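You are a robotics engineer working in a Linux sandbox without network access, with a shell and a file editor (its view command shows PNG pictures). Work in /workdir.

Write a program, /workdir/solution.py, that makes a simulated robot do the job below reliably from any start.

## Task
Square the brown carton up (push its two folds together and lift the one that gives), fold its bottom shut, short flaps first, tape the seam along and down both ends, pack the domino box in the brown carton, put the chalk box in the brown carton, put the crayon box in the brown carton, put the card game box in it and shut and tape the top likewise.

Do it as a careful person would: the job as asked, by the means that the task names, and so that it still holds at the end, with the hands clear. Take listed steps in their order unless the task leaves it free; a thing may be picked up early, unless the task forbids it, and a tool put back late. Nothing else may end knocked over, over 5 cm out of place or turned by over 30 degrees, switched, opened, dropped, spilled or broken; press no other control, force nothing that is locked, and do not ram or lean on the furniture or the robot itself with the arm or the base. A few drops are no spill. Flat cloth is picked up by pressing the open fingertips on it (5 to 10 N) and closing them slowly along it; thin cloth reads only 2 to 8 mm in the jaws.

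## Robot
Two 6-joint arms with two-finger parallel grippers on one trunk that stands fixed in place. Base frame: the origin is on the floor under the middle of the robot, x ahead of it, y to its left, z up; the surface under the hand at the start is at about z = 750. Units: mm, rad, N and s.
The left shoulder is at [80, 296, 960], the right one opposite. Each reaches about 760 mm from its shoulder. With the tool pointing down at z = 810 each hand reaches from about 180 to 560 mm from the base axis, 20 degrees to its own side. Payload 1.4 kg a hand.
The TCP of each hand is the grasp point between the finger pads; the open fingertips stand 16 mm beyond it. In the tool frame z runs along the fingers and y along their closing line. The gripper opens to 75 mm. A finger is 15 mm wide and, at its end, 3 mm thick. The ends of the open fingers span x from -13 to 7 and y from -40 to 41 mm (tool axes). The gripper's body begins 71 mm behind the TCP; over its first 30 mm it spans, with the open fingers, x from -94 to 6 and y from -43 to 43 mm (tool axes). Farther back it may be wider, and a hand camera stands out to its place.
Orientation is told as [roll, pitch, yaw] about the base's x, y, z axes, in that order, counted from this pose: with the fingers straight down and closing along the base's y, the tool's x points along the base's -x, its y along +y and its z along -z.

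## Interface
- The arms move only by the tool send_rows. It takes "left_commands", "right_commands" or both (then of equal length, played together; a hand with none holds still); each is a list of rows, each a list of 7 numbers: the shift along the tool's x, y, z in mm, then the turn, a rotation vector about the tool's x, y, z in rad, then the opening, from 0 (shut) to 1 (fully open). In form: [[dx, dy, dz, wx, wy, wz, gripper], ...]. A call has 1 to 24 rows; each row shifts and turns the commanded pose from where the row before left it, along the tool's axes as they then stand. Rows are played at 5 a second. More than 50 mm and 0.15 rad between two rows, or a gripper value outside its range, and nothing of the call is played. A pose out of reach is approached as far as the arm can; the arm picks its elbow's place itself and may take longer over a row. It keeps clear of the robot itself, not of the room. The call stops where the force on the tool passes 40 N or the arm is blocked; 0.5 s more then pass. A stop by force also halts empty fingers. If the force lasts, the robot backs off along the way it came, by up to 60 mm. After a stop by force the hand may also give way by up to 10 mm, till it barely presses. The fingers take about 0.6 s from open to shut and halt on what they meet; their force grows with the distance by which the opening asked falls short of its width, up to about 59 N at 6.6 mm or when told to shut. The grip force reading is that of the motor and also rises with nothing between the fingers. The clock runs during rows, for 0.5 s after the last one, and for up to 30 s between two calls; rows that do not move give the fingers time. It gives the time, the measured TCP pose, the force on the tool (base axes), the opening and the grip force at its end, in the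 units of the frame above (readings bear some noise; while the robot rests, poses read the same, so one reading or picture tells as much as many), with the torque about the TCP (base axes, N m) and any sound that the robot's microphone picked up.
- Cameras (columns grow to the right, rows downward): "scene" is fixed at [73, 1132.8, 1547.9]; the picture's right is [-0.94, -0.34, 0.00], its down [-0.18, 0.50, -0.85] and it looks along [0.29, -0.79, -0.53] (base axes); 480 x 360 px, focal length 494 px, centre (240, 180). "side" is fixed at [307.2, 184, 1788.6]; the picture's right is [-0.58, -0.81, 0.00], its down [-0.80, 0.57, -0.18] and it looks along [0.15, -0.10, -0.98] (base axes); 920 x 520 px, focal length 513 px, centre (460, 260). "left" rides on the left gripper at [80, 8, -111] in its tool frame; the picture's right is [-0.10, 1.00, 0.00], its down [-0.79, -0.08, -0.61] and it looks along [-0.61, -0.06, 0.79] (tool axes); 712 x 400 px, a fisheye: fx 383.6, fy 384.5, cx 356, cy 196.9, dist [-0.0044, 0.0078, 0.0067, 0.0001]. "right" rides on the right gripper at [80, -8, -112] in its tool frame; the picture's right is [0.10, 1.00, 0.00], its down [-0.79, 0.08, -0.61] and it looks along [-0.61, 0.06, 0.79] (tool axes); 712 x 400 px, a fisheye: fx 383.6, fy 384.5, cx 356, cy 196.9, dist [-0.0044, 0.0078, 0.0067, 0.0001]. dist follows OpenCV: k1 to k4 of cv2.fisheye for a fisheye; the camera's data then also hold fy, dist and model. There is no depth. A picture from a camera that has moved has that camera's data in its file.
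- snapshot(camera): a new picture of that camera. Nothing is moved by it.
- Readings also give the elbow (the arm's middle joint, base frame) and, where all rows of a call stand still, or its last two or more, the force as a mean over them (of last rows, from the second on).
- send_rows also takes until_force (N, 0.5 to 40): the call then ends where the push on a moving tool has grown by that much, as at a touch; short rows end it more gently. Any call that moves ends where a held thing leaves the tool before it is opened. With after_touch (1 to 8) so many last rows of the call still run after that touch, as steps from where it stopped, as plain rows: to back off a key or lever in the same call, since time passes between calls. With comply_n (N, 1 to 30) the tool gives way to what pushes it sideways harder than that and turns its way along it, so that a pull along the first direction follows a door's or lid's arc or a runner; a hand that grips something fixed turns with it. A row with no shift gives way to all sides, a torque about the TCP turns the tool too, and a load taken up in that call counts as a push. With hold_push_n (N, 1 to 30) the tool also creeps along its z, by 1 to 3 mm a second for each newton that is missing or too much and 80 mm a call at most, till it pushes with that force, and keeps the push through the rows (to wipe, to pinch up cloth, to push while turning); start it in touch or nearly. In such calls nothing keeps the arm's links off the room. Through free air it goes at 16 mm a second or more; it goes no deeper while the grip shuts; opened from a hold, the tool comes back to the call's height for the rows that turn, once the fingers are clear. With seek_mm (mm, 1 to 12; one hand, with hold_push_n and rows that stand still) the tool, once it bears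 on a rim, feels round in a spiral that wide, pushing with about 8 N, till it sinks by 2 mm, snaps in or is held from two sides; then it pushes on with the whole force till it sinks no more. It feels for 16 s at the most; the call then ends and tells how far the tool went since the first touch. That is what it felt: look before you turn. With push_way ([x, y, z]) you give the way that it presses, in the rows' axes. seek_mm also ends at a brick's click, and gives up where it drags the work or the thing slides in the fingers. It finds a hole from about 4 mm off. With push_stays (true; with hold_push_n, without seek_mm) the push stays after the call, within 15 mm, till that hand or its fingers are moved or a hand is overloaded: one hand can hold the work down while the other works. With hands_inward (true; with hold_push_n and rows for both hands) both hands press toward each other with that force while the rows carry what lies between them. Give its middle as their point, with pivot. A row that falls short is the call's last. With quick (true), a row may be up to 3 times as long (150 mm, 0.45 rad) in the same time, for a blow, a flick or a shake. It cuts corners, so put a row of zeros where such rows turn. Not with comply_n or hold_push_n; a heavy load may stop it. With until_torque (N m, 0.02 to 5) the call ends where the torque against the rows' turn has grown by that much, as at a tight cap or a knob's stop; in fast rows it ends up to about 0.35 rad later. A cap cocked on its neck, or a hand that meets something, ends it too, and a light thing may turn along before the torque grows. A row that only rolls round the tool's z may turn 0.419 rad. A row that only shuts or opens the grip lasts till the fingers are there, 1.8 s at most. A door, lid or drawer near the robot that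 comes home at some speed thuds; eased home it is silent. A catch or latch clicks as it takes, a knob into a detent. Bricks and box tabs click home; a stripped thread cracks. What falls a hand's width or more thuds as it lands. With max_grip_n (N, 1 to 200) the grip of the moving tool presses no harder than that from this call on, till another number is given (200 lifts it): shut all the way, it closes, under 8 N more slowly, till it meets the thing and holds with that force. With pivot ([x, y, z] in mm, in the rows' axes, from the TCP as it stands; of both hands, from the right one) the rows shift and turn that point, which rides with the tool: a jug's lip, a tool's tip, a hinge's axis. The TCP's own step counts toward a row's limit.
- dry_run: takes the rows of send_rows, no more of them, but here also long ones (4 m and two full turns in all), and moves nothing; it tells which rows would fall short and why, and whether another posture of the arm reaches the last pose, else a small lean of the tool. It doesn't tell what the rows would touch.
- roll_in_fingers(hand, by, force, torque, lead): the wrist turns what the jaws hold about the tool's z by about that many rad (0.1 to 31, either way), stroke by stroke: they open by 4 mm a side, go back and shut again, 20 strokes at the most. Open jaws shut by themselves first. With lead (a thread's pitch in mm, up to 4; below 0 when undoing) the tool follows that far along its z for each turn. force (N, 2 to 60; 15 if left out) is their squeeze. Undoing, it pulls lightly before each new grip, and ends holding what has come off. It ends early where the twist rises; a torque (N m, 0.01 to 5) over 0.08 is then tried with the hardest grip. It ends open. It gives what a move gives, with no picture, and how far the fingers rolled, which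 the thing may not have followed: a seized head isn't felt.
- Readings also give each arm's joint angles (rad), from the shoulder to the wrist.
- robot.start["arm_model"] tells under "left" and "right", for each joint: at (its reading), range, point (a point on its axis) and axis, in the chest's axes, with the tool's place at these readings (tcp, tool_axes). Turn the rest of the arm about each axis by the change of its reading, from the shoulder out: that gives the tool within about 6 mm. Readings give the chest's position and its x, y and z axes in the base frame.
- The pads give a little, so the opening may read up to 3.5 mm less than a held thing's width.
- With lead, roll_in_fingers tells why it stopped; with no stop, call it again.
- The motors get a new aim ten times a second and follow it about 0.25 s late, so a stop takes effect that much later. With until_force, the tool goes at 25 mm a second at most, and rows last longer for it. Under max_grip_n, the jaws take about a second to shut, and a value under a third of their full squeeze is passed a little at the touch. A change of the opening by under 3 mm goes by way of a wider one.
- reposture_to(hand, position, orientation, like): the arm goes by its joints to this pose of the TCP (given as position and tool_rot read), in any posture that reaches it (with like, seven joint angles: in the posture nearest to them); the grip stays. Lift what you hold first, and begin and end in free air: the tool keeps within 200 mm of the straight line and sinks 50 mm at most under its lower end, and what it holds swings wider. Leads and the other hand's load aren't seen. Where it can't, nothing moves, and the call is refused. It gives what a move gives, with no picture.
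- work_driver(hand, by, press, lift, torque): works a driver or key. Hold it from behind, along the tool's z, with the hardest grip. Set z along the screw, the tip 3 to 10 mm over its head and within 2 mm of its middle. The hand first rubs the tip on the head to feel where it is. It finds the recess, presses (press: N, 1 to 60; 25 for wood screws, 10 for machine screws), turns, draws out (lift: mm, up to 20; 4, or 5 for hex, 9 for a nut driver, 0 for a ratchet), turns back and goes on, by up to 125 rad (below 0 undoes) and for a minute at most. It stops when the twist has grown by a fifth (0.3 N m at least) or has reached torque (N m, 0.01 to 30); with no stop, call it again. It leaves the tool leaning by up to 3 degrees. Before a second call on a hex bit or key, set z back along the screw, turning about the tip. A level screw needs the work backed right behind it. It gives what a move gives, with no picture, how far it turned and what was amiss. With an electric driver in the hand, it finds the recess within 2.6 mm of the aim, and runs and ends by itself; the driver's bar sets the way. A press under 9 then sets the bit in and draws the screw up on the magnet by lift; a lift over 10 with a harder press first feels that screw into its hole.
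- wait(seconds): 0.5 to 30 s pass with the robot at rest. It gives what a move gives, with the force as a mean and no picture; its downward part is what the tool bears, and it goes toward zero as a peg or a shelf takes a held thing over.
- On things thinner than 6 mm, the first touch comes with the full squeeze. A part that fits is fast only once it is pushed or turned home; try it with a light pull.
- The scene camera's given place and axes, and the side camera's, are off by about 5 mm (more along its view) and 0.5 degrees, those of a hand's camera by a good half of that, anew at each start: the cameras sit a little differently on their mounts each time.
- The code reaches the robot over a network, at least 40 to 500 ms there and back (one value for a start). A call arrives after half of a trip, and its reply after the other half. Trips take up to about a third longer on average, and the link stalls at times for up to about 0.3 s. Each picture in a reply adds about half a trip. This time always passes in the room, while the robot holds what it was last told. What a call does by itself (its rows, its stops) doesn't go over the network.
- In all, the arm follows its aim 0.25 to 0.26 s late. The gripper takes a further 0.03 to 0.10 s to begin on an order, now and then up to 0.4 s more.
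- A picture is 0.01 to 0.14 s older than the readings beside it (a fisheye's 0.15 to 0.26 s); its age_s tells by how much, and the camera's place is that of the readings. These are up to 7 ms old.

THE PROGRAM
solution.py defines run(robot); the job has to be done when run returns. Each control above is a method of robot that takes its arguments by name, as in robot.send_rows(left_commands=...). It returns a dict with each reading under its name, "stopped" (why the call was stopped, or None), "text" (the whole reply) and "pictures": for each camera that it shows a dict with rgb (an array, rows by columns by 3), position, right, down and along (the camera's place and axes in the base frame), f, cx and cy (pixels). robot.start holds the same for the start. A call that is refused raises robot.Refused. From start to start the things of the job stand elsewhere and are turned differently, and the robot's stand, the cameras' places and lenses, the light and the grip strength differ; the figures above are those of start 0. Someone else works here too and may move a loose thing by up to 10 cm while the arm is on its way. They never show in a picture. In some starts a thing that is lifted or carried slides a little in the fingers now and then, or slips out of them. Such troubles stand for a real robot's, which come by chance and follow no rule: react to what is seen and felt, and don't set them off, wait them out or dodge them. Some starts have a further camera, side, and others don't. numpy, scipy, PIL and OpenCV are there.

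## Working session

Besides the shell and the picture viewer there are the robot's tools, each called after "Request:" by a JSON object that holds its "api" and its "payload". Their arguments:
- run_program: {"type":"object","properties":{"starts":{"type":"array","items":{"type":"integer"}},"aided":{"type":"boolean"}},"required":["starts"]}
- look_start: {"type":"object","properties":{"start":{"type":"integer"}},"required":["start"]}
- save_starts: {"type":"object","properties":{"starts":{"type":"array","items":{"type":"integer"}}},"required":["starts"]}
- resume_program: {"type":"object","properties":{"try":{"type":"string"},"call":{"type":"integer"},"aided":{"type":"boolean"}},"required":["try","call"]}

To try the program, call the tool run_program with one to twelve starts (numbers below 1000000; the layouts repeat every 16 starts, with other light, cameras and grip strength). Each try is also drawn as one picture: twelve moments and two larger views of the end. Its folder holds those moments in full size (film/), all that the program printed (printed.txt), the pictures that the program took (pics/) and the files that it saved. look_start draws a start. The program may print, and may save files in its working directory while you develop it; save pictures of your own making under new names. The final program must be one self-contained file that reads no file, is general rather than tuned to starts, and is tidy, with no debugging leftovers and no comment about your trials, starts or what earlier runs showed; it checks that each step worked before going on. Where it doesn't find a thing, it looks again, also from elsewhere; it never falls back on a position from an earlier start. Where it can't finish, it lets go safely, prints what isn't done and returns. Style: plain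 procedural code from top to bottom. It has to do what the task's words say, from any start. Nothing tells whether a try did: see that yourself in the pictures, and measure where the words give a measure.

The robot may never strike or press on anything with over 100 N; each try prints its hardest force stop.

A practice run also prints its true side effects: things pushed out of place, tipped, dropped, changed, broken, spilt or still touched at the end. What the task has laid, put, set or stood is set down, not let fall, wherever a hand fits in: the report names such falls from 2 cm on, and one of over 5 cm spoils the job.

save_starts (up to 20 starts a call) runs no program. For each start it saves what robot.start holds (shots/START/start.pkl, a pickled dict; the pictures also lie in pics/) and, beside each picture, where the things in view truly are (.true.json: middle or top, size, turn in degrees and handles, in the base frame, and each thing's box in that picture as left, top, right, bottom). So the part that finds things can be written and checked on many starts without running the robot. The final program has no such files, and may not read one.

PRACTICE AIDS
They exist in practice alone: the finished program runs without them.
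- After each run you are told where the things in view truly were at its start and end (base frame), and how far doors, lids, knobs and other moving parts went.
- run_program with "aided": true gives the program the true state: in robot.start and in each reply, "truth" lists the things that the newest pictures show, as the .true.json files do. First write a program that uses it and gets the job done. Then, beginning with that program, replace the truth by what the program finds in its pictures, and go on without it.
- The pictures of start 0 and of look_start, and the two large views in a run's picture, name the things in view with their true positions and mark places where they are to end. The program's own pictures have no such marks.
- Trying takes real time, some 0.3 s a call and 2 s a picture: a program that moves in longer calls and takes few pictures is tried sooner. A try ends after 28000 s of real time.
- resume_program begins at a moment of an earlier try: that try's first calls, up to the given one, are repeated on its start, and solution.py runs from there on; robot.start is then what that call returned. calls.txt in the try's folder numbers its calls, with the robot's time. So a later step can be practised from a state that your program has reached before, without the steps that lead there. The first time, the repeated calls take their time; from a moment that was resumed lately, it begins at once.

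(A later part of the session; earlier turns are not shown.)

```bash
cd /workdir; sed -n 420,840p src/c_steps.py
```

```text
def clamp_aim(hand, centre, turn, force=0., out=0.):
    """A hand on its short wall: the right on two fingers that turn with the carton, the left on one point."""
    outward = turn[:, 1] * SIDE[hand]
    point = centre + outward * (LENGTH / 2 + 1 + out)
    if hand == 'left':
        return fingertip(point, pointing_in(hand), 0., -outward * force)
    forward = turn @ about_y(32)[:, 0]
    tool = axes(forward * sin(radians(32)) - outward * cos(radians(32)), -forward - outward)
    return fingertip(point, tool, 62 / 75, -outward * force, 4.)


def tip_over(centre, way, low, high):
    """Clamp the carton between its short walls, lift it, tip it a quarter forward and set it down.

    low and high are its extent from the centre: (ahead, up).
    """
    rise = max(0., BOARD_TOP + 88 - centre[2])
    centre, goal, yaw = centre + UP * rise, world['spot'] + vec(rise, 0, 0), way - 90
    corners = block((low[0], -LENGTH / 2, low[1] - rise), (high[0], LENGTH / 2, high[1] - rise))

    def clamps(middle, turn, force=0., out=0.):
        return {hand: clamp_aim(hand, middle, turn, force, out) for hand in HANDS}

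    while abs(yaw) > 4 and margin('right', clamps(centre, about_z(yaw), out=38)['right']) < 0.08:
        yaw *= 0.8
    turn = about_z(yaw)
    swing(**hover_both(clamps(centre, turn, out=38), 50))
    move_both([clamps(centre, turn, out=20)])
    move_both([clamps(centre, turn, 1.), clamps(centre, turn, CLAMP_FORCE)], step=6, rest=1)
    stations = []
    for share in np.linspace(0, 1, 11):
        turn = about_z(yaw * (1 - share) ** 2) @ about_y(90 * share)
        middle = flat(centre + (goal - centre) * share) + UP * (BOARD_TOP + 26 - (corners @ turn[2]).min())
        stations.append(clamps(middle, turn, CLAMP_FORCE))
    move_both(stations, step=22, rest=1)
    middle = middle - UP * 28
    move_both([clamps(middle, turn, CLAMP_FORCE), clamps(middle, turn, 1.)], step=6, rest=1)
    move_both([hover_both(clamps(middle, turn, out=15), 8), hover_both(clamps(middle, turn, out=35), 45)], step=12)
    world['carton'] = world['spot'], 90.
    world['bulk'] = world['spot'] + vec(high[1] + low[1], 0, 0) / 2, 0, (high[1] - low[1], LENGTH), BOARD_TOP + high[0] - low[0]
    withdraw(*HANDS)


def stand_bottom_up():
    centre, yaw, angle = world['tube']
    middle = flat(centre) + UP * (BOARD_TOP + 2) + about_z(yaw) @ corner_offset(angle) / 2
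    tip_over(middle, yaw + 90, (-121, -72), (121, 72))
    see_carton(BOTTOM_UP_Z)


def turn_crosswise(level):
    """Push at two opposite corners until the short walls face the arms again."""
    centre, start = world['carton']

    def corners(share, out=0., up=0.):
        way = start + (90 - start) * share
        middle = centre + (world['spot'] - centre) * share + UP * (level + up)
        return {hand: fingertip(middle + SIDE[hand] * (heading(way) * (LENGTH / 2 + 1 + out) + heading(way - 90) * 48 * np.sign(start - 90)),
                                pointing_in(hand)) for hand in HANDS}

    swing(**corners(0, 45, 60))
    move_both([corners(0, 25)])
    move_both([corners(share) for share in np.linspace(0, 1, 7)], step=10, rest=1)
    move_both([corners(1, 20), corners(1, 35, 60)], step=20)
    world['carton'] = world['spot'], 90.
    world['bulk'] = *world['carton'], (LENGTH, WIDTH), level + 53
    withdraw(*HANDS)


def turn_upright():
    repeat(turn_crosswise, BOTTOM_UP_Z, lambda: abs(world['carton'][1] - 90) < 12, 'the carton does not turn')
    centre, way = world['carton']
    tip_over(flat(centre) + UP * BOTTOM_UP_Z, way, (-73, -121), (73, 53))
    see_carton_on_side()
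    centre, way = world['carton']
    tip_over(flat(centre) - heading(way - 90) * 22 + UP * (BOARD_TOP + 73), way, (-99, -73), (75, 73))
    see_carton(UPRIGHT_Z)


# ---------------------------------------------------------------- flaps

def carton_axes(level):
    """The middle of the upper rim, the way along the seam toward the near end, and the way across it."""
    centre, way = world['carton']
    return flat(centre) + UP * (level + HEIGHT / 2), heading(way), heading(way - 90)


def on_flap(hinge, inward, angle, tool, force=0., off=0.):
    """Shut fingers on the outside of a flap that is folded in by an angle."""
    c, s = cos(radians(angle)), sin(radians(angle))
    normal = UP * s - inward * c
    return fingertip(hinge + (UP * c + inward * s) * 55 + normal * (2 + off), tool, 0., -normal * force,
                     np.interp(angle, [30, 80], [-10, 4]))


def fold_short_flaps(level):
    """Fold both in against each other and hold them well past level, so that they stay down."""
    rim, along, _ = carton_axes(level)
    pointing = {'left': heading(180 + max(90., bearing(along))), 'right': heading(min(90., bearing(along)))}

    def press(angle, force=0., off=0.):
        lean = np.interp(angle, [0, 45, 90, 125], [55, 45, 33, 28])
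        return {hand: on_flap(rim + along * SIDE[hand] * LENGTH / 2, -along * SIDE[hand], angle,
                              leaning(pointing[hand], lean), force, off) for hand in HANDS}

    swing(**{hand: hover(hand, aim, 45) for hand, aim in press(0, off=45).items()})
    move_both([press(0, off=30)])
    move_both([press(0, off=5), press(20, 2), press(45, 4)], step=12, rest=1)
    move_both([press(70, 5), press(90, 5), press(110, 5), press(125, 4), press(136, 4)], step=12, rest=1)
    dwell(CREASE_TIME)
    move_both([press(110), press(90), press(70), press(45, off=5), press(20, off=40)], step=18)
    withdraw(*HANDS)


def turn_for_taping(level):
    """Take the carton by a standing long flap and swing it round so that the gun can run along its seam."""
    def grip(centre, way, up, opening):
        point = flat(centre) + UP * (level + HEIGHT / 2 + 48 + up) + heading(way - 90) * WIDTH / 2 + heading(way) * 30
        return point, leaning(-heading(way), 45), opening, ZERO

    centre, way = world['carton']
    goal = world['spot']
    swing(left=grip(centre, way, 75, 0.8))
    move(step=20, rest=1, left=[grip(centre, way, 0, 0.8)])
    set_jaws('left', 0., 200)
    move(step=15, turn=0.1, rest=2, left=[grip(centre + (goal - centre) * k, way + (TAPING_HEADING - way) * k, 3 * (k < 1), 0.)
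                                          for k in np.linspace(0, 1, 9)])
    set_jaws('left', 0.6)
    move(left=[grip(goal, TAPING_HEADING, 75, 0.6)])
    world['carton'] = goal, TAPING_HEADING
    world['bulk'] = *world['carton'], (LENGTH, WIDTH), level + 121
    withdraw('left')


def fold_long_flaps(level):
    """Fold both shut and hold them a while; they spring back about halfway."""
    rim, _, across = carton_axes(level)
    pointing = {'left': heading(265), 'right': across}

    def press(angle, force=0., off=0.):
        lean = np.interp(angle, [0, 90], [54, 50])
        return {hand: on_flap(rim + UP * 3.5 + across * SIDE[hand] * WIDTH / 2, -across * SIDE[hand], angle,
                              leaning(pointing[hand], lean), force, off) for hand in HANDS}

    swing(**{hand: hover(hand, aim, 50) for hand, aim in press(0, off=50).items()})
    move_both([press(0, off=30)])
    for angle, force in ((5, 2), (20, 6), (35, 8), (50, 9), (65, 10), (80, 10), (92, 11)):
        move_both([press(angle, force)], step=10, rest=1)
    dwell(CREASE_TIME)
    move_both([press(70, 2), press(50, off=5), press(35, off=25)], step=15)
    world['bulk'] = *world['carton'], (LENGTH, WIDTH), rim[2] + 50
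    withdraw(*HANDS)


def repeat(step, level, done, complaint):
    for _ in range(3):
        step(level)
        see_carton(level)
        if done():
            return
    raise Trouble(complaint)


def fold_flaps(level):
    repeat(fold_short_flaps, level, lambda: min(world['short']) > 72, 'the short flaps do not stay folded')
    repeat(turn_for_taping, level, lambda: abs(world['carton'][1] - TAPING_HEADING) < 6
           and np.linalg.norm(world['carton'][0] - world['spot']) < 18, 'the carton does not turn')
    repeat(fold_long_flaps, level, lambda: min(world['long']) > 38, 'the long flaps do not stay folded')


# ---------------------------------------------------------------- tape gun

def gun_grip(second):
    """The hand's place in the gun's axes: camera toward the handle's end, or, for taping, toward the roller."""
    if second:
        return GUN_HANDLE, axes(vec(sin(radians(15)), 0, -cos(radians(15))), vec(1, 0, 0))
    return GUN_HANDLE - vec(10, 0, 0), axes(vec(sin(radians(12)), 0, -cos(radians(12))), vec(-1, 0, 0))


def gun_aim(roller, gun, second=True, opening=0., force=ZERO):
    place, tool = gun_grip(second)
    return roller + gun @ place, gun @ tool, opening, force


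def lying_gun_aim(hub, yaw, second, opening=0.):
    return gun_aim(flat(hub) + UP * GUN_LYING_Z - about_z(yaw) @ GUN_HUB, about_z(yaw), second, opening)


def roller_position():
    position, tool = pose('right')
    place, grip = gun_grip(True)
    return position - tool @ grip.T @ place


def holds_gun():
    return 15 < jaw_width('right') < 30


def bear_gun(second):
    place, tool = gun_grip(second)
    arms['load']['right'] = 3.7, tool.T @ (vec(-115, 55, 0) - place), tool.T @ -place
    arms['held']['right'] = (GUN_OUTLINE - place) @ tool


def grip_gun(second):
    """Look at the lying gun from above, grip its handle and lift it a little."""
    for _ in range(4):
        expected = world['gun'][0]
        approach('right', lying_gun_aim(*world['gun'], False, 1.), 120)
        if not see_gun():
            lift_away('right')
            find_gun()
        elif np.linalg.norm(world['gun'][0] - expected) < 30:
            aim = lying_gun_aim(*world['gun'], second, 0.75)
            if margin('right', aim) < 0:
                return False
            swing(right=backed(aim, 90))
            move(right=[backed(aim, 45)])
            move(step=15, rest=2, right=[shifted(aim, flat(settle('right', backed(aim, 45))) - UP * 2)])
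            set_jaws('right', 0., 200)
            if holds_gun():
                bear_gun(second)
                move(step=15, rest=1, right=[shifted(lying_gun_aim(*world['gun'], second), UP * 45)])
                return True
            set_jaws('right', 0.75)
            move(right=[backed(aim, 90)])
    raise Trouble('the tape gun could not be gripped')


def lay_gun(hub, yaw, second):
    aim = lying_gun_aim(hub, yaw, second)
    move(step=20, turn=0.1, right=[shifted(aim, UP * 45)])
    move(step=8, rest=1, right=[shifted(aim, flat(settle('right', shifted(aim, UP * 45))))])
    arms['load']['right'], arms['held']['right'] = None, []
    set_jaws('right', 0.)
    set_jaws('right', 0.75)
    move(right=[backed(arms['aim']['right'], 100)])
    world['gun'] = hub, yaw


def regrip_place():
    """A free place near the gun where it lies so turned that the hand can take it either way round."""
    hub, yaw = world['gun']
    taken = box_areas() + work_areas()
    choices = []
    for shift in outline(ZERO, 0, (200, 100), 20.):
        for turned in range(int(yaw), int(yaw) + 100, 5):
            if on_board((hub + shift)[None]) > 42 and min(
                    margin('right', lying_gun_aim(hub + shift, turned, second)) for second in (False, True)) > 0.2:
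                points = np.vstack([outline(*area, 25.) for area in gun_areas(hub + shift, turned)])
                room = min(gap(points, area) for area in taken)
                choices.append((np.linalg.norm(shift) / 10 + (turned - yaw) / 3 - 2 * min(room, 25), tuple(hub + shift), turned))
    _, place, turned = min(choices)
    return vec(*place), turned


def take_gun():
    for _ in range(3):
        if margin('right', lying_gun_aim(*world['gun'], True)) > 0.05 and grip_gun(True):
            move(step=25, right=[shifted(arms['aim']['right'], UP * 90)])
            return
        grip_gun(False)
        lay_gun(*regrip_place(), False)
    raise Trouble('the tape gun could not be taken for taping')


def put_gun_down():
    swing(right=shifted(lying_gun_aim(*world['gun'], True), UP * 110))
    lay_gun(*world['gun'], True)
    lift_away('right')
    withdraw('right')


def put_gun_back():
    grip_gun(False)
    lay_gun(*world['gun home'], False)
    lift_away('right')
    withdraw('right')


# ---------------------------------------------------------------- taping

def seam_aim(level, spot, height, pitch, push=0., press=0., offset=ZERO):
    """The roller at a spot along the seam and a height over it, pushing along the seam and pressing down."""
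    rim, along, _ = carton_axes(level)
    c, s = cos(radians(pitch)), sin(radians(pitch))
    nose, back = -along * c - UP * s, UP * c - along * s
    return gun_aim(rim + along * spot + UP * (5.3 + height) + offset, np.column_stack([nose, back, np.cross(nose, back)]),
                   force=along * push - UP * press)


def astride_seam(level, up=0., force=ZERO):
    rim, along, _ = carton_axes(level)
    return fingertip(rim + along * 70 + UP * (5.2 + up), leaning(-along, 38), 0.9, force, 7.)


def beside_seam(level, up=0., force=ZERO):
    rim, along, across = carton_axes(level)
    return fingertip(rim + across * 53 + UP * (5.2 + up), leaning(about_z(-45) @ -along, 47) @ about_z(-50), 0., force, 7.)


def run_tape(level):
    """Roll one strip up the far end, along the seam and down the near end, and cut it."""
    ready = seam_aim(level, -150, 75, 80)
    move(rest=1, right=[ready])
    error = see_roller(level)
    rim, along, across = carton_axes(level)
    lane, lead = -error, ZERO

    def roll(step, *stations, **hold):
        nonlocal lead
        move(step=step, rest=1, right=[seam_aim(level, *station, offset=lane + lead) for station in stations], **hold)
        lead = across * np.clip((lead - 0.7 * (roller_position() - rim - lane)) @ across, -15, 15)

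    firm, against = [astride_seam(level, 0, -UP * 17)], [astride_seam(level, 0, -UP * 18 - along * 4)]
    swing(left=astride_seam(level, 75))
    move(step=10, rest=1, left=[astride_seam(level, 30)] + firm)
    roll(25, (-145, -52, 80))
    roll(10, (-122, -52, 80))
    roll(8, (-116, -52, 80, 6), left=against)
    lane = lane + along * np.clip((roller_position() - rim - lane) @ along + 115, -12, 12)
    roll(6, (-116, -25, 80, 6, -1))
    roll(6, (-116, 0, 80, 6, -1))
    roll(8, (-118, 4, 80, 1), (-120, 42, 78), left=firm)
    roll(8, (-106, 42, 76, 1))
    landing = -104 + max(0., -96 - (roller_position() - rim - lane) @ along)
    roll(6, (landing, 18, 76, 1))
    roll(6, (landing + 5, 12.5, 76, 1, 7))
    roll(6, (-68, 12.5, 76, 2, 7))
    firm, against = [beside_seam(level, 0, -UP * 15)], [beside_seam(level, 0, -UP * 18 + along * 4)]
    move(step=15, left=[astride_seam(level, 22)])
    move(step=15, rest=1, left=[beside_seam(level, 25)] + firm)
    for spot, pitch in ((-35, 66), (-5, 57), (20, 51), (45, 47), (70, 45), (92, 44)):
        roll(8, (spot, 12.5, pitch, 2, 7))
    roll(8, (98, 18, 44), (130, 24, 44), (130, -8, 42))
    roll(6, (116, -8, 38, -7), left=against)
    roll(6, (116, -30, 38, -7, 1))
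    roll(6, (116, -52, 38, -7, 1))
    roll(6, (116, -52, 52, -3))
    roll(10, (142, -50, 52), left=firm)
    roll(20, (135, 50, 52))
    move(step=20, left=[beside_seam(level, 20), backed(beside_seam(level, 20), 90)])
    move(right=[seam_aim(level, 0, 75, 60), ready])
    withdraw('left')


def tape_seam(level):
    take_gun()
    swing(right=seam_aim(level, -160, 75, 80))
    run_tape(level)
    see_carton(level)
    put_gun_down()


# ---------------------------------------------------------------- packing

def slot_aims(hand, slot, floor):
    """The way of a held box from above the open carton down to its slot, as deep as the hand's camera clears the flaps."""
    rim, along, across = carton_axes(UPRIGHT_Z)
    way = bearing(-across)

    def at(share, z, aside):
        tool = box_tool(way, 0, -12 * share * slot / 58)
        return within_reach(hand, (flat(rim) + along * slot * share - across * aside + UP * z, tool, 0., ZERO))

    underside = arms['held'][hand][np.argsort(arms['held'][hand][:, 2])[4:]]
    centred = -underside[:, 0].mean()
    low = max(BOARD_TOP + 62, BOARD_TOP + 6 + floor - (underside @ at(1, 820, 40)[1][2]).min())
    return [at(0.2, z, centred) for z in (1012, 975, 935)] + [at(0.2, 888, 40), at(0.3, 852, 40), at(1, 846, 39), at(1, low, 39)]


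def pack_box(name):
    slot, floor, _ = PACKING[name]
    hand, _ = pick_box(name, True)
    lift_away(hand)
    make_way(hand, world['carton'][0])
    swing(**{hand: slot_aims(hand, slot, floor)[0]})
    aims = slot_aims(hand, slot, floor)
    offset = flat(settle(hand, aims[0]))
    move(step=15, **{hand: [shifted(aim, offset) for aim in aims[1:4]]})
    offset = flat(settle(hand, aims[3]))
    move(step=10, rest=1, **{hand: [shifted(aim, offset) for aim in aims[4:]]})
    offset = flat(settle(hand, aims[-1], 4.))
    opening = (BOXES[name][1] + 10) / 75
    set_jaws(hand, opening)
    arms['held'][hand] = []
    move(step=20, **{hand: [(*shifted(aim, offset)[:2], opening, ZERO) for aim in aims[-2::-1]]})
    del world['boxes'][name]
    withdraw(hand)
    see_carton(UPRIGHT_Z)


def pack():
    for name in BOXES:
        pack_box(name)


# ---------------------------------------------------------------- the job

def prepare():
    survey()
    board, yaw = world['board']
    world['spot'] = vec(max(405., board[0] - 95), min(15., board[1] + 85), 0)
    world['gun home'] = world['gun']


def begin(robot):
    world.update(boxes={}, carton=None, bulk=NOTHING, shape=NO_SHAPE, board=None, faults={camera: np.zeros(12) for camera in CAMERAS})
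    arms.update(robot=robot, reply=robot.start, heard='', astray=set(), sent={}, aim={}, load={hand: None for hand in HANDS},
                held={hand: [] for hand in HANDS})
    for hand in HANDS:
        accept_pose(hand, min(1., jaw_width(hand) / 75))


STEPS = [prepare, square_up, stand_bottom_up, lambda: fold_flaps(BOTTOM_UP_Z), lambda: tape_seam(BOTTOM_UP_Z), turn_upright,
         pack, lambda: fold_flaps(UPRIGHT_Z), lambda: tape_seam(UPRIGHT_Z), put_gun_back]
```

```bash
cd /workdir; cat dev/aid.py; cat dev/fk.sh; ls dev; wc -l dev/fake*.py; cat dev/ed.py
```

```text
"""dev wrapper: builds the job from src/, adds logging, checkpoints and (optionally) truth in place of vision"""
import sys,pickle,os,types,time,copy
sys.path.insert(0,'/workdir/dev')
import numpy as np, lib, steps
from kin import *
np.set_printoptions(precision=1,suppress=True,linewidth=200)
def build(vision):
    J=types.ModuleType('job')
    for f in ['a_motion']+(['b_vision'] if vision else [])+['c_steps']:
        exec(compile(open(f'/workdir/src/{f}.py').read(),f+'.py','exec'),J.__dict__)
    return J
class Spy:
    def __init__(s,r,n=0): s.r=r; s.start=r.start; s.n=n; s.last=r.start; s.log=[]; s.truth={}; s.pics=[]; s.cur={}; s.note(r.start)
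    def note(s,r):
        if 'left_position' in r: s.last=r
        for t in r.get('truth') or []: s.truth[t['name']]=t
        s.cur={t['name']:t for t in r.get('truth') or []} or getattr(s,'cur',{})
    def T(s): return s.cur
    @property
    def Refused(s): return s.r.Refused
    def __getattr__(s,k):
        def f(**kw):
            r=getattr(s.r,k)(**kw); s.n+=1; s.note(r)
            if hasattr(s,'hook'): s.hook(k,kw,r)
            return r
        return f
def fmt(v): return ' '.join(f'{x:.0f}' for x in v)
def state(spy):
    T=spy.T(); o=steps.cpose(spy) if T else None; g=lambda n:(f"{T['brown carton '+n]['now']:.0f}" if 'brown carton '+n in T else '?')
    if o is None: return ''
    return f"C {fmt(o[0])} top {o[1][0,0]:.2f} {o[1][1,0]:.2f} {o[1][2,0]:.2f} az {degrees(atan2(o[1][1,1],o[1][0,1]))%180:.0f} th {o[2]:.0f} b "+' '.join(g(k+' bottom flap') for k in('left','right','front','back'))+' t '+' '.join(g(k+' top flap') for k in('left','right','front','back'))
def truth_layer(J,spy,fake):
    W=J.world
    def snap(tag,hands=J.HANDS,fixed=()):
        if fake or getattr(J,'NOSNAP',0): return
        P={}
        for c in list(hands)+list(fixed): P[c]=spy.snapshot(camera=c)['pictures'][c]
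        spy.pics.append(dict(tag=tag,n=spy.n,pics=P,truth=copy.deepcopy(spy.T()),alltruth=copy.deepcopy(spy.truth),world=copy.deepcopy(W),reply={k:v for k,v in spy.last.items() if k not in('pictures','truth')}))
    def gun():
        g=spy.truth['red tape gun']; W['gun']=J.flat(np.array(g['centre'])+Rz(radians(g['yaw']))@V(31,7.5,0)),g['yaw']
    def box(n): t=spy.truth[n]; W['boxes'][n]=J.flat(t['centre']),t['yaw']
    def survey():
        J.swing(**{h:(*J.arm_chain(h,V(-J.SIDE[h]*0.3,0,1.6,1.45,0,0))[:2],1.,J.ZERO) for h in J.HANDS}); snap('survey',fixed=('scene','side'))
        import lay; k=int(os.environ.get('LAY') or os.getcwd().split('start')[-1])%16; W['board']=V(*lay.BOARD[k],0),0.
        for n,t in {**lay.truth(k+16),**lay.truth(k)}.items(): spy.truth.setdefault(n,t)
        spy.truth.setdefault('red tape gun',{'centre':[lay.BOARD[k][0]+9,lay.BOARD[k][1]-360,788],'yaw':0})
        for n in J.BOXES: box(n)
        gun(); t=spy.truth['brown carton inside']; y=t['yaw']+90; W['tube']=J.flat(np.array(t['top'])+Rz(radians(y))@V(45,0,0)),y,0.
    def see_tube():
        snap('tube',fixed=('scene',))
        if fake: return True
        c,R,th=steps.cpose(spy); W['tube']=J.flat(c-R@V(0,-70*cos(radians(th)),70*sin(radians(th)))),degrees(atan2(R[1,1],R[0,1]))-90,th; return True
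    def carton(tag,level=None):
        snap(tag,fixed=('scene',))
        if fake: W['short']=W['long']=(90,90); return True
        c,R,th=steps.cpose(spy); want={J.BOTTOM_UP_Z:-1,J.UPRIGHT_Z:1,None:0}[level]
        if abs(R[2,0]-want)>0.15 or level and abs(c[2]-level)>12: raise J.Trouble('carton stands wrong')
        end='bottom' if want<0 else 'top'; g=lambda n:spy.truth.get(f'brown carton {n} {end} flap',{'now':0})['now']
        W['short']=g('left'),g('right'); W['long']=g('front'),g('back')
        c,R,th=steps.cpose(spy); a=degrees(atan2(R[1,1],R[0,1]))%180 if abs(R[2,1])<.7 else degrees(atan2(R[1,0],R[0,0]))%180
        W['carton']=J.flat(c),a; return True
    def see_box(n,h):
        snap('box '+n,(h,))
        if not fake: box(n)
        return True
    def see_gun():
        snap('gun',('right',))
        if not fake: gun()
        return True
    def see_roller(level):
        snap(f'roller {level}',('left',),('scene',))
        if fake: return J.ZERO
        p,R=J.pose('right'); err=lib.true_gun(spy.truth['red tape gun'],R@J.gun_grip(True)[1].T)[0]-J.roller_position(); print('roller error',err); return err
    J.__dict__.update(survey=survey,see_tube=see_tube,see_carton=lambda l:carton(f'carton {l}',l),see_carton_on_side=lambda:carton('side'),
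        see_box=see_box,find_box=lambda n:None if fake else box(n),see_gun=see_gun,find_gun=gun,see_roller=see_roller)
def make(vision=False,frm=None,steps_=None,patch=None):
    """frm=(run,step): go on from that run's checkpoint"""
    def run(robot):
        fake=type(robot).__name__=='Fake2'; J=build(vision); spy=Spy(robot); J.begin(spy); first=0; marks={}
        if not vision: truth_layer(J,spy,fake)
        if frm:
            marks=pickle.load(open(f'/workdir/runs/{frm[0]}/marks.pkl','rb')); m=marks[frm[1]]; first=frm[1]; marks={k:v for k,v in marks.items() if k<first}
            J.world.update(m['world']); J.arms.update(m['arms']); spy.n=m['n']; spy.truth={**m['truth'],**spy.truth}
        if patch: patch(J,spy)
        out=open('trace.txt','w')
        def hook(k,kw,r):
            if fake: return robot.check(J,k,kw)
            if k=='snapshot': return
            f=sys._getframe(2); names=[]
            while f and f.f_code.co_filename in('a_motion.py','b_vision.py','c_steps.py'):
                if f.f_code.co_filename!='a_motion.py': names.append(f'{f.f_code.co_name}:{f.f_lineno}')
                f=f.f_back
            hs=[h for h in J.HANDS if h+'_commands' in kw]; J.arms['reply']=r
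            s=f"{spy.n} t{r['clock']:.0f} {'<'.join(names[:2])} "+' '.join(f"{h[0]}[{fmt(J.pose(h)[0]-J.arms['aim'][h][0])} F {fmt(r[h+'_wrist_force'])} w{J.jaw_width(h):.0f}]" for h in hs)+' | '+state(spy)
            g=spy.T().get('red tape gun')
            if g and J.arms['load']['right'] and J.world['carton'] and any(n.startswith('run_tape') for n in names):
                o=steps.cpose(spy); e=J.heading(J.world['carton'][1]); A=np.array([e,np.cross(e,lib.UP),lib.UP])
                if o: s+=' roller '+fmt(A@(lib.true_gun(g,J.pose('right')[1]@J.gun_grip(True)[1].T)[0]-o[0]-lib.UP*52.3))
            for n in J.BOXES:
                if n in spy.T() and any(x.startswith(('pack_box','pick_box','drag','move_box')) for x in names):
                    t=spy.T()[n]
                    if np.abs(np.array(t['centre'])-seen.get(n,0)).max()>1.5: s+=f" {n[:4]} {fmt(t['centre'])} y{t['yaw']:.0f} t{t.get('tilt',0):.0f}"
                    seen[n]=np.array(t['centre'])
            s+=' '+' '.join(l[:150] for l in r['text'].split('\n') if l.startswith(('heard','stopped')) or 'reach' in l)
            print(s,file=out,flush=True)
        seen={}; spy.hook=hook
        try:
            for i in range(first,(steps_ or len(J.STEPS))+1):
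                marks[i]=dict(n=spy.n,world=copy.deepcopy(J.world),arms={k:copy.deepcopy(v) for k,v in J.arms.items() if k not in('robot','reply')},truth=copy.deepcopy(spy.truth),reply={k:v for k,v in spy.last.items() if k!='pictures'})
                pickle.dump(marks,open('marks.pkl','wb')); print('step',i,'call',spy.n,'t',spy.last['clock'],'' if fake else state(spy),flush=True)
                if i<(steps_ or len(J.STEPS)): J.STEPS[i]()
        except J.Trouble:
            print(''.join(l for l in __import__('traceback').format_exc().splitlines(True)[-7:]),state(spy) if not fake else '')
        finally:
            pickle.dump(spy.pics,open('looks.pkl','wb'))
    return run
#!/bin/bash
# all warnings once, with the starts where they occur
cd /workdir; for s in "$@"; do echo $s; done | xargs -P2 -I{} sh -c 'python dev/fake2.py {} > /tmp/fk_{}.txt 2>&1'
python - "$@" <<'P'
import sys,re,collections
W=collections.OrderedDict(); T=[]
for s in sys.argv[1:]:
    L=open(f'/tmp/fk_{s}.txt').read().split('\n')
    for l in L:
        m=re.match(r'\s+FAKE (.*) (\S+)$',l)
        if m: W.setdefault(m[1].replace("'",''),[]).append(f'{s}:{m[2]}')
        elif l.startswith('=='): T.append(s+':'+l.split()[4])
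        elif 'Trouble' in l or 'Error' in l: print(s,*[x.split('"')[-1].strip(', ') for x in L if x.startswith('  File')][-4:],l)
        elif l.startswith('#'): print(s,l)
for k,v in W.items(): print(k,*(v if len(v)<5 else [f'{len(v)}x',min(v,key=lambda x:float(x.split(':')[1]))]))
print(*T)
P
__pycache__
aid.py
arm2.py
cam.py
col.py
crop.py
e1.py
e2.py
e3.py
ed.py
fake.py
fake2.py
fk.sh
hand.py
kin.py
last.sh
lay.py
lib.py
lk.py
mont.py
p.sh
s1.py
s10.py
s11.py
s12.py
s13.py
s2.py
s3.py
s4.py
s5.py
s6.py
s7.py
s8.py
s9.py
steps.py
t1.py
t10.py
t11.py
t12.py
t13.py
t14.py
t15.py
t16.py
t16_.py
t17.py
t18.py
t19.py
t2.py
t20.py
t21.py
t22.py
t23.py
t24.py
t25.py
t26.py
t27.py
t28.py
t29.py
t3.py
t4.py
t5.py
t6.py
t7.py
t8.py
t9.py
tr.sh
vh.py
x1.py
  32 dev/fake.py
  71 dev/fake2.py
 103 total
class Ed:
    def __init__(s,f): s.f='/workdir/'+f; s.s=open(s.f).read()
    def rep(s,a,b,n=1):
        assert s.s.count(a)>=1,a
        assert n==0 or s.s.count(a)==n,('count',s.s.count(a),a)
        s.s=s.s.replace(a,b)
    def between(s,a,b,new):
        i=s.s.index(a); j=s.s.index(b,i) if b else len(s.s); s.s=s.s[:i]+new+s.s[j:]
    def save(s): open(s.f,'w').write(s.s)
```

```bash
cd /workdir; cat dev/fake2.py; cat dev/vh.py; cat dev/steps.py | head -40
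```

```text
"""ideal robot with a coarse collision check: fake2.py START... | RUN STEP"""
import sys,pickle,runpy,os,traceback
sys.path.insert(0,'/workdir/dev')
from fake import *
import hand as Hd
class Fake2(Fake):
    fake=True
    def __init__(s,*a): super().__init__(*a); s.w={h:75. for h in BASE}; s.told=set(); s.rows=[]; s.calls=0
    def rep(s):
        r=super().rep(); r.pop('truth',None)
        for h in BASE:
            if hasattr(s,'J') and s.J.arms['aim'][h][3].any():
                p,R=s.J.arms['aim'][h][:2]; r[h+'_position']=list(p); r[h+'_tool_rot']=list(Rot.from_matrix(R@R0.T).as_euler('xyz'))
        for h in BASE: r[h+'_gripper_width']=s.w[h]
        return r
    def wait(s,seconds): s.t+=seconds; return s.rep()
    def send_rows(s,left_commands=None,right_commands=None,**k):
        s.rows=[]; C={'left':left_commands,'right':right_commands}; s.calls+=1
        names=[];f=sys._getframe(1); loc={}
        while f:
            if f.f_code.co_filename in('c_steps.py','a_motion.py'): names.append(f'{f.f_code.co_name}:{f.f_lineno}'); loc={**f.f_locals,**loc}
            f=f.f_back
        s.names=names
        for i in range(len(left_commands or right_commands)):
            for h in BASE:
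                if C[h]:
                    w=C[h][i]; p,R=s.P[h]; s.P[h]=(p+R@w[:3],R@Rot.from_rotvec(w[3:6]).as_matrix()); assert np.linalg.norm(w[:3])<=50 and np.linalg.norm(w[3:6])<=0.15 and 0<=w[6]<=1,w
                    m=ik(h,*s.P[h])[1]
                    if m<0: s.tell(f'reach {h}',round(m,2))
                    held=22 if any(n.startswith('grip_gun') for n in names) else {'d':46,'ch':45,'cr':50,'ca':54}[loc['name'][:1 if loc['name'][0]=='d' else 2]] if any(n.startswith('pick_box') for n in names) else 0
                    if w[6]>0: s.w[h]=w[6]*75
                    elif held or s.w[h] not in(22,46,45,50,54): s.w[h]=held
            s.rows.append(dict(s.P))
        s.t+=0.8+0.2*len(s.rows); return s.rep()
    def tell(s,what,val):
        key=(what,[n for n in s.names if not n.startswith(('move:','swing:','move_both','roll:'))][:2]); k=str(key)
        if k not in s.told: s.told.add(k); print('   FAKE',*key,val)
    def check(s,J,k,kw):
        s.J=J
        if k!='send_rows': return
        free=any(n.startswith(('swing','lift_away','approach')) for n in s.names); worst={}
        soft=any(J.arms['aim'][h][3].any() for h in BASE)
        for P in s.rows if not soft else [{h:J.arms['aim'][h][:2] for h in BASE}]:
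            d={'hand-hand':Hd.hh(P['left'],P['right'])-15}
            for h in BASE:
                Q=P[h][0]+np.vstack([Hd.HP,[(0,38,16),(0,-38,16)]])@P[h][1].T
                d['beam '+h]=Hd.dbox(Q,(-80,-420,820),(160,420,885))-15; d['table '+h]=Q[:-2,2].min()-772
                d['bin '+h]=J.distance_to_block(Q,*J.left_fence()).min()-5
                if free and h+'_commands' in kw:
                    if len(J.arms['held'][h]): Q=np.vstack([Q,P[h][0]+J.arms['held'][h]@P[h][1].T])
                    d['carton '+h]=J.distance_to_block(Q,*J.world['bulk']).min()-20; d['low '+h]=Q[:,2].min()-805
            for h in BASE:
                Q=P[h][0]+Hd.HP@P[h][1].T
                if 'gun' in J.world and not any('box' in n or 'gun' in n for n in s.names):
                    for n,(c,y) in J.world['boxes'].items(): d[n+' '+h]=J.distance_to_block(np.vstack([Q,P[h][0]+P[h][1][:,2]*16]),c,y,J.BOXES[n],759+J.BOXES[n][2]).min()-8
                    for k_,a_ in enumerate(J.gun_areas(*J.world['gun'])):
                        if J.arms['load']['right'] is None: d[f'gun{k_} '+h]=J.distance_to_block(np.vstack([Q,P[h][0]+P[h][1][:,2]*16]),*a_,759+(54 if k_<2 else 42)).min()-8
            for n,v in d.items(): worst[n]=min(v,worst.get(n,0))
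        for n,v in worst.items():
            if v<0: s.tell(n,round(v))
if __name__=='__main__':
    os.makedirs('/tmp/fk',exist_ok=True); os.chdir('/tmp/fk'); import aid
    if '_start' in sys.argv[1]:
        m=pickle.load(open(f'/workdir/runs/{sys.argv[1]}/marks.pkl','rb'))[int(sys.argv[2])]; r=Fake2(m['reply'],m['arms']['sent'])
        (runpy.run_path('/workdir/solution.py')['run'] if os.environ.get('SOL') else aid.make(False,(sys.argv[1],int(sys.argv[2]))))(r); print('call',m['n'],'time',r.t)
    else:
      for a in sys.argv[1:]:
        os.environ['LAY']=a; r=Fake2(pickle.load(open(f'/workdir/shots/{a}/start.pkl','rb')))
        try: (runpy.run_path('/workdir/solution.py')['run'] if os.environ.get('SOL') else aid.make())(r)
        except Exception: print(''.join(traceback.format_exc().splitlines(True)[-9:]))
        print('== start',a,'time',round(r.t),'calls',r.calls)
"""vision harness"""
import sys,pickle,glob,types,copy,time
sys.path.insert(0,'/workdir/dev')
import numpy as np,cv2,aid,lay,steps,lib
from kin import *
J=aid.build(True)
RUNS=sorted(f.split('/')[-2] for f in glob.glob('/workdir/runs/*/looks.pkl'))
_c={}
def looks(run):
    if run not in _c:
        _c.clear(); _c[run]=pickle.load(open(f'/workdir/runs/{run}/looks.pkl','rb'))
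    return _c[run]
def board(run): return V(*lay.BOARD[int(run.split('start')[1])%16],0)
FAULTS=[{c:np.zeros(12) for c in J.CAMERAS}]
class Rob:
    def __init__(s,l): s.l=l; s.start={'pictures':l['pics']}
    def snapshot(s,camera): return {**s.l['reply'],'pictures':{camera:s.l['pics'][camera]}}
    def wait(s,seconds): return s.l['reply']
def enter(l):
    J.arms.update(robot=Rob(l),reply=l['reply'],heard='',held={'left':[],'right':[]},load={'left':None,'right':None})
    J.world.clear(); J.world.update(copy.deepcopy(l['world'])); J.world['faults']=copy.deepcopy(FAULTS[0])
def views(l,cams=None):
    enter(l); return [J.as_view(c,p) for c,p in l['pics'].items() if not cams or c in cams]
class TT:
    def __init__(s,l): s.l=l
    def T(s): return s.l['truth']
def cpose(l): return steps.cpose(TT(l))
def tile(ims,path='/workdir/v/a.png',W=1500):
    w=max(i.shape[1] for i in ims); h=max(i.shape[0] for i in ims); n=max(1,min(len(ims),W//w)); O=np.zeros((h*((len(ims)+n-1)//n),w*n,3),np.uint8)
    for k,i in enumerate(ims): O[k//n*h:k//n*h+i.shape[0],k%n*w:k%n*w+i.shape[1]]=i
    cv2.imwrite(path,O)
def bgr(l,v): return l['pics'][v['name']]['rgb'][...,::-1].copy()
def wire(im,v,faces,col=(255,0,255)):
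    for f in faces:
        for a,b in zip(f,np.roll(f,1,0)):
            uv=J.project(v,np.linspace(a,b,12))
            if np.abs(uv).max()<3000: cv2.polylines(im,[np.round(uv*16).astype(np.int32)],False,col,1,cv2.LINE_AA,4)
    return im
UP=J.UP; ZERO=J.ZERO
def tgun(l):
    g=l['alltruth']['red tape gun']; return J.flat(np.array(g['centre'])+Rz(radians(g['yaw']))@V(31,7.5,0)),g['yaw']
def err(got,true,per=180,off=0): return V(*(got[0]-true[0]-off)[:2],J.wrapped(got[1]-true[1],per))
def tbox(l,n): t=l['alltruth'][n]; return J.flat(t['centre']),t['yaw']
def uniq():
    d={}
    for r in RUNS:
        if looks(r) and looks(r)[0]['tag']=='survey': d[r.split('start')[1]]=r
    return list(d.values())
def fill(run,l):
    k=int(run.split('start')[1])%16
    for n,t in {**lay.truth(k+16),**lay.truth(k)}.items(): l['alltruth'].setdefault(n,t)
    l['alltruth'].setdefault('red tape gun',{'centre':[lay.BOARD[k][0]+9,lay.BOARD[k][1]-360,788],'yaw':0})
def rel(run,t):
    """a true (centre,yaw) as it would be with the board as found"""
    c,y=J.world['board']; return c+J.about_z(y)@(t[0]-board(run)),t[1]+y
def ttube(l):
    c,R,th=cpose(l); return J.flat(c-R@V(0,-70*cos(radians(th)),70*sin(radians(th)))),degrees(atan2(R[1,1],R[0,1]))-90,th
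def each(tag,runs=None):
    seen=set()
    for run in runs or RUNS[::-1]:
        if run<'040': continue
        for i,l in enumerate(looks(run)):
            if l['tag'].startswith(tag):
                k=(run.split('start')[1],tuple(np.round(np.r_[l['reply']['left_position'],l['reply']['right_position']]/3)),l['tag'],tuple(np.round(cpose(l)[0]/3)) if cpose(l) else 0)
                if k in seen: continue
                seen.add(k); fill(run,l); yield run,i,l
def setup(run,l,cams=None):
    vs=views(l,cams); J.world.update(shape=J.NO_SHAPE,board=(board(run),0.)); return vs

def start_look(run):
    st=pickle.load(open(f"/workdir/shots/{run.split('start')[1]}/start.pkl",'rb')); return dict(pics=st['pictures'],reply=st,world={})
_cal={}
def calibrate(run,cams=None,extra=1):
    """start pictures, survey and the first watch look"""
    FAULTS[0]={c:np.zeros(12) for c in J.CAMERAS}
    if (run,str(cams)) not in _cal:
        L=looks(run); ls=[start_look(run),L[0]]+[l for l in L if l['tag']=='calB']
        vs=sum((views(l,cams) for l in ls),[]); J.world['board']=None; ok=J.find_board(vs); _cal[run,str(cams)]=J.world['faults'],J.world['board'],J.world.get('debug'),len(ls)
    FAULTS[0]=_cal[run,str(cams)][0]; return _cal[run,str(cams)]
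def setup(run,l,cams=None):
    b=calibrate(run)[1]; vs=views(l,cams); J.world.update(shape=J.NO_SHAPE,board=b); return vs
from lib import *
BZ=759.
def flat_pose(b):
    t=b.truth['brown carton inside']; Rc=Rz(radians(t['yaw']+90)); c=np.array(t['top'])+Rc@V(45,-70,0); c[2]=BZ
    return c,Rc
def both(b,l,r,**kw):
    return b.play({'left':l,'right':r},**kw)
def jboth(b,l,r,**kw):
    n=max(len(b.jpath('left',*l)),len(b.jpath('right',*r)))
    return b.play({'left':b.jpath('left',*l,n=n),'right':b.jpath('right',*r,n=n)},step=45,ang=0.145,**kw)
def arc(t): return V(0,-140*cos(radians(t)),140*sin(radians(t)))
def open_up(b,c,Rc,shift,push=30,lt=39,rt=6):
    ey=Rc[:,1]; A=c+ey*170; B=c-ey*30
    Rl=Rc@frame((0,-sin(radians(lt)),-cos(radians(lt))),x=(-1,0,0))
    Rr=lambda k:Rc@frame((0.05+0.35*k,np.tan(radians(rt)),-1),x=(-1,0,0))
    L=lambda p,F=Z:(tip(Rl,p),Rl,0,Rc@np.array(F,float)); Rt=lambda p,k=0,F=Z:(tip(Rr(k),p),Rr(k),0,Rc@np.array(F,float))
    C=B+Rc@arc(0)
    jboth(b,L(A+ey*18+UP*70)[:3],Rt(C-ey*18+UP*70)[:3],quiet=True)
    both(b,[L(A+ey*18+UP*12)],[Rt(C-ey*18+UP*12)],step=20,quiet=True)
    both(b,[L(A+ey*18-UP*4)],[Rt(C-ey*18-UP*3)],step=4,quiet=True)
    both(b,[L(A+ey*2+UP*3,(0,-3,-2))],[Rt(C-ey*2+UP*4,0,(0,3,0))],step=6,hold=1)
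    pl=b.pose('left')[0]-L(A+UP*3)[0]; pr=b.pose('right')[0]-Rt(C+UP*4)[0]
    A=A+ey*(pl@ey); B=B+ey*(pr@ey); C=B+Rc@arc(0)
    both(b,[L(A+UP*3,(0,-push,-2))],[Rt(C+UP*4,0,(0,push,0))],step=12,hold=1); b.state()
    l=[];r=[]
    for th,f in ((3,push),(9,push),(15,min(push,22)),(22,min(push,16)),(30,11),(45,7),(60,5),(75,4),(90,3)):
        d=unit(V(0,200,0)-arc(th)); s=ey*shift*max(0,th-22)/68
        l.append(L(A+s+UP*3,(0,-f*d[1],-2))); r.append(Rt(B+s+Rc@arc(th)+UP*(4-th/8),min(1,th/70),f*d))
        if th in(3,9,22,90):
            both(b,l,r,step=8 if th<10 else 14,hold=1,quiet=th!=9); b.state(); l=[];r=[]
    A=A+s;B=B+s
    both(b,[L(A+UP*3,(0,0,-2))]*4,[Rt(B+Rc@arc(th)-UP*8-ey*e,1) for th,e in((70,0),(50,5),(35,15),(25,30))],step=16,hold=1,quiet=True); b.state()
    b.mem.update(A=A,B=B,Rc=Rc)
def over_fold(b,most):
    A,B,Rc=b.mem['A'],b.mem['B'],b.mem['Rc']; ey=Rc[:,1]
    R=Rc@frame((0.25,0.58,-1),x=(-1,0,0)); w=40
    def Rt(th,F=Z,up=0,back=0):
        lead=B+Rc@arc(th)+UP*(7+up)+ey*(36-back)
        return (tip(R,lead-R[:,1]*(w/2+1.5)),R,w/75,Rc@np.array(F,float))
    pl,Rl=b.des['left'][:2]; L=lambda f,out=0:(pl+ey*out+UP*out*0.8,Rl,0,Rc@V(0,-f,-2*(out==0)))
```

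```bash
cd /workdir; cat dev/lib.py | head -70; cat dev/lay.py; ls runs | tail -30; cat runs/049_start16/printed.txt | head -30
```

```text
from kin import *
import time, json, pickle, os
K=V(80,80,80,10,10,10)
np.set_printoptions(precision=2,suppress=True,linewidth=200)
LOAD={}
def loaded(h,p,R,F):
    """LOAD[h]=(weight, centre of mass, point where F acts), points in the tool frame"""
    if not np.any(F) and h not in LOAD: return p,R
    t,_=ik(h,p,R)
    if t is None: return p+np.array(F[:3])*2.5,R
    w=np.r_[F,np.zeros(6-len(F))]
    if h in LOAD:
        W,c,a=LOAD[h]; w=w+np.r_[0,0,W,(np.cross(R@c,[0,0,W])+np.cross(R@a,w[:3]))/1000]
    return fk(h,t+jac(h,t).T@w/K)
def slerp(A,B,k): return A@Rot.from_rotvec(Rot.from_matrix(A.T@B).as_rotvec()*k).as_matrix()
def angle(A,B): return np.linalg.norm(Rot.from_matrix(A.T@B).as_rotvec())
class Bot:
    def __init__(s,robot,frm=None):
        s.r=robot; s.last=robot.start
        s.cmd={h:s.pose(h) for h in BASE}
        s.des={h:(*s.pose(h),min(1,s.last[h+'_gripper_width']/75),np.zeros(3)) for h in BASE}
        s.n=0; s.truth={}; s.log=[]; s.mem={}
        if frm:
            L=pickle.load(open(f'/workdir/runs/{frm[0]}/log.pkl','rb'))
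            e=[x for x in L if x['n']==frm[1]][-1]; s.cmd=dict(e['cmd']); s.des=dict(e['des']); s.n=e['n']; s.mem=dict(e['mem'])
            s.log=[{**x,'pics':{}} for x in L if x['n']<frm[1]]
        s.take(robot.start,False)
    def take(s,r,count=True):
        if count: s.n+=1
        if 'left_position' in r: s.last=r
        for t in r.get('truth',[]) or []: s.truth[t['name']]=t
        s.log.append({**{k:v for k,v in r.items() if k!='pictures'},'n':s.n,'cmd':dict(s.cmd),'des':dict(s.des),'mem':dict(s.mem),'pics':r.get('pictures',{})})
        return r
    def pose(s,h): return np.array(s.last[h+'_position']),rpy(*s.last[h+'_tool_rot'])
    def force(s,h):
        """force that the tool exerts, from the joints' deflection"""
        t=own(h,s.last[h+'_joint angles']); tc,_=ik(h,*s.cmd[h])
        if tc is None: return np.zeros(3)
        w=V(1,1,1,5,5,5); J=jac(h,t)
        return np.linalg.lstsq(J[:3].T*w[:,None],K*(tc-t)*w,rcond=None)[0]
    def show(s,tag,hs):
        r=s.last
        extra=[l[:100] for l in r['text'].split('\n') if not l.startswith(('left_','right_','chest','clock','stops so far')) and 'joints allow' not in l]
        f=lambda v,n=0:'('+','.join(f'{x:.{n}f}' for x in v)+')'
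        print(f"[{s.n} t={r['clock']}] {tag}",' | '.join(f"{h[0]} p={f(r[h+'_position'])} d={f(s.pose(h)[0]-s.des[h][0])} dr={f(np.degrees(Rot.from_matrix(s.pose(h)[1]@s.des[h][1].T).as_rotvec()))} F={f(s.force(h),1)} w={r[h+'_gripper_width']:.1f}" for h in hs),extra or '',flush=True)
    def play(s,paths,step=30,ang=0.12,tag='',hold=0,quiet=False,**kw):
        """paths: {hand:[(p,R,g,F),...]} equal number of waypoints"""
        hs=list(paths); m=len(paths[hs[0]])
        seq={h:[] for h in hs}
        cur={h:s.des[h] for h in hs}
        for i in range(m):
            tg={}; n=1
            for h in hs:
                w=list(paths[h][i])+[None]*4
                tg[h]=[cur[h][k] if w[k] is None else (np.array(w[k],float) if k!=2 else w[k]) for k in range(4)]
                a=loaded(h,cur[h][0],cur[h][1],cur[h][3]); c=loaded(h,tg[h][0],tg[h][1],tg[h][3])
                n=max(n,int(np.ceil(np.linalg.norm(a[0]-c[0])/step-1e-6)),int(np.ceil(angle(a[1],c[1])/ang-1e-6)))
            for h in hs:
                p,R,g,F=tg[h]; p0,Ra,_,F0=cur[h]
                for k in range(1,n+1): seq[h].append((p0+(p-p0)*k/n,slerp(Ra,R,k/n),g,F0+(F-F0)*k/n))
                cur[h]=tuple(tg[h])
        for h in hs:
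            seq[h]+=[seq[h][-1]]*hold
            ms=[ik(h,w[0],w[1])[1] for w in seq[h]]; w=seq[h][np.argmin(ms)]
            if min(ms)<0.0: raise Exception(f'unreachable {h} call {s.n+1} row {np.argmin(ms)}/{len(ms)} {min(ms):.2f} p={w[0].round(0)} z={w[1][:,2].round(2)} t={ik(h,w[0],w[1])[0]}')
        N=len(seq[hs[0]])
        for a in range(0,N,24):
            args={}
            for h in hs:
                rows=[]; p0,Ra=s.cmd[h]
from kin import *
import json,glob,pickle
def truth(s):
    T={}
    for f in glob.glob(f'/workdir/shots/{s}/pics/*.true.json'):
        for t in json.load(open(f))['things']: T[t['name']]=t
    return T
SZ={'domino box':(115,46,36),'chalk box':(85,45,30),'crayon box':(95,50,28),'card game box':(82,54,24)}
BOARD=[(480,96),(390,-90),(490,10),(440,10),(390,110),(390,10),(490,60),(390,-90),(390,10),(390,10),(440,10),(490,60),(390,-90),(390,-40),(390,-40),(390,-40)]
if __name__=='__main__':
  import cv2
  W=np.full((4*330,4*470,3),255,np.uint8)
  for s in range(16):
    T=truth(s); st=pickle.load(open(f'/workdir/shots/{s}/start.pkl','rb'))
    px=lambda p:(int(235+(s%4)*470-p[1]*.42),int(330*(s//4)+335-p[0]*.42))
    def rect(c,size,yaw,col):
        P=[px(V(*c[:2],0)+Rz(radians(yaw))@V(a*size[0]/2,b*size[1]/2,0)) for a,b in((1,1),(1,-1),(-1,-1),(-1,1))]
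        cv2.polylines(W,[np.array(P)],True,col,2)
    B={'centre':BOARD[s],'yaw':-90}; rect(B['centre'],(880,400),B['yaw'],(0,0,0))
    t=T.get('brown carton inside',{'yaw':-90,'top':(BOARD[s][0]-45,BOARD[s][1]+70,0)}); Rc=Rz(radians(t['yaw']+90)); c=np.array(t['top'])+Rc@V(45,-70,0); rect(c,(241,340),t['yaw']+90,(30,100,160))
    for n,col in zip(SZ,((0,0,255),(0,160,0),(0,200,230),(255,0,0))):
        if n in T: rect(T[n]['centre'],SZ[n],T[n]['yaw'],col)
    g=([v for k,v in T.items() if 'tape gun' in k]+[None])[0]
    if g: rect(g['centre'],(300,110),g['yaw'],(0,120,255))
    for h in BASE: cv2.circle(W,px(BASE[h]),4,(0,0,0),-1); cv2.ellipse(W,px(BASE[h]),(int(485*.42),)*2,0,180,360,(200,200,200))
    cv2.drawMarker(W,px((390,0)),(255,0,255))
    cv2.putText(W,f"{s} {'side' if 'side' in st['pictures'] else ''}",((s%4)*470+5,330*(s//4)+25),0,0.7,(0,0,0),2)
    print(s,'side' in st['pictures'],np.round(st['pictures']['scene']['position']),g and (g['name'],g['yaw'],np.round(np.array(g['centre'][:2])-BOARD[s])),[k for k in T if not k.startswith('brown') and k not in SZ and 'gun' not in k and 'board' not in k])
  cv2.imwrite('/workdir/v/a.png',W)
044_start14
044_start15
044_start16
044_start23
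044_start25
045_start14
046_start14
047_start14
048_start11
048_start14
048_start15
048_start16
048_start23
048_start25
049_start11
049_start14
049_start15
049_start16
049_start23
049_start25
050_start14
051_start14
052_start0
052_start10
052_start16
052_start24
052_start25
052_start3
052_start5
052_start8
step 0 call 0 t 0.0 C 480 96 766 top 1.00 0.00 -0.00 az 90 th 2 b 0 ? 0 0 t ? ? ? 0
step 1 call 5 t 2.6 C 480 96 765 top 1.00 -0.00 0.00 az 90 th 2 b 0 -0 0 0 t 0 ? 0 ?
step 2 call 97 t 209.8 C 419 108 833 top 1.00 0.04 -0.00 az 92 th 92 b 0 -0 0 0 t 0 0 ? 0
step 3 call 107 t 238.6 C 392 18 880 top 0.00 -0.00 -1.00 az 90 th 88 b 0 -0 0 0 t 0 0 1 ?
step 4 call 142 t 324.1 C 386 21 880 top 0.00 0.00 -1.00 az 155 th 87 b 90 89 53 53 t 0 ? 1 0
roller error [-9.4  3.1 -7.9]
step 5 call 216 t 501.7 C 389 16 880 top -0.00 -0.00 -1.00 az 156 th 87 b 90 ? 90 90 t 0 ? 1 -1
step 6 call 244 t 573.5 C 389 20 812 top 0.00 -0.00 1.00 az 88 th 87 b 90 90 ? 90 t 0 0 1 0
step 7 call 334 t 745.6 C 400 24 811 top 0.00 0.00 1.00 az 76 th 87 b 90 ? 90 90 t -1 -1 -0 -1
step 8 call 369 t 831.9 C 382 7 811 top -0.00 0.00 1.00 az 152 th 88 b 90 ? 90 90 t 88 88 53 53
roller error [-13.4   0.2  -8.2]
step 9 call 431 t 986.4 C 385 2 811 top -0.00 0.00 1.00 az 151 th 88 b 90 ? 90 90 t 90 ? 90 90
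step 10 call 449 t 1020.3 C 385 2 811 top -0.00 0.00 1.00 az 151 th 88 b 90 ? 90 90 t 90 90 90 90
```

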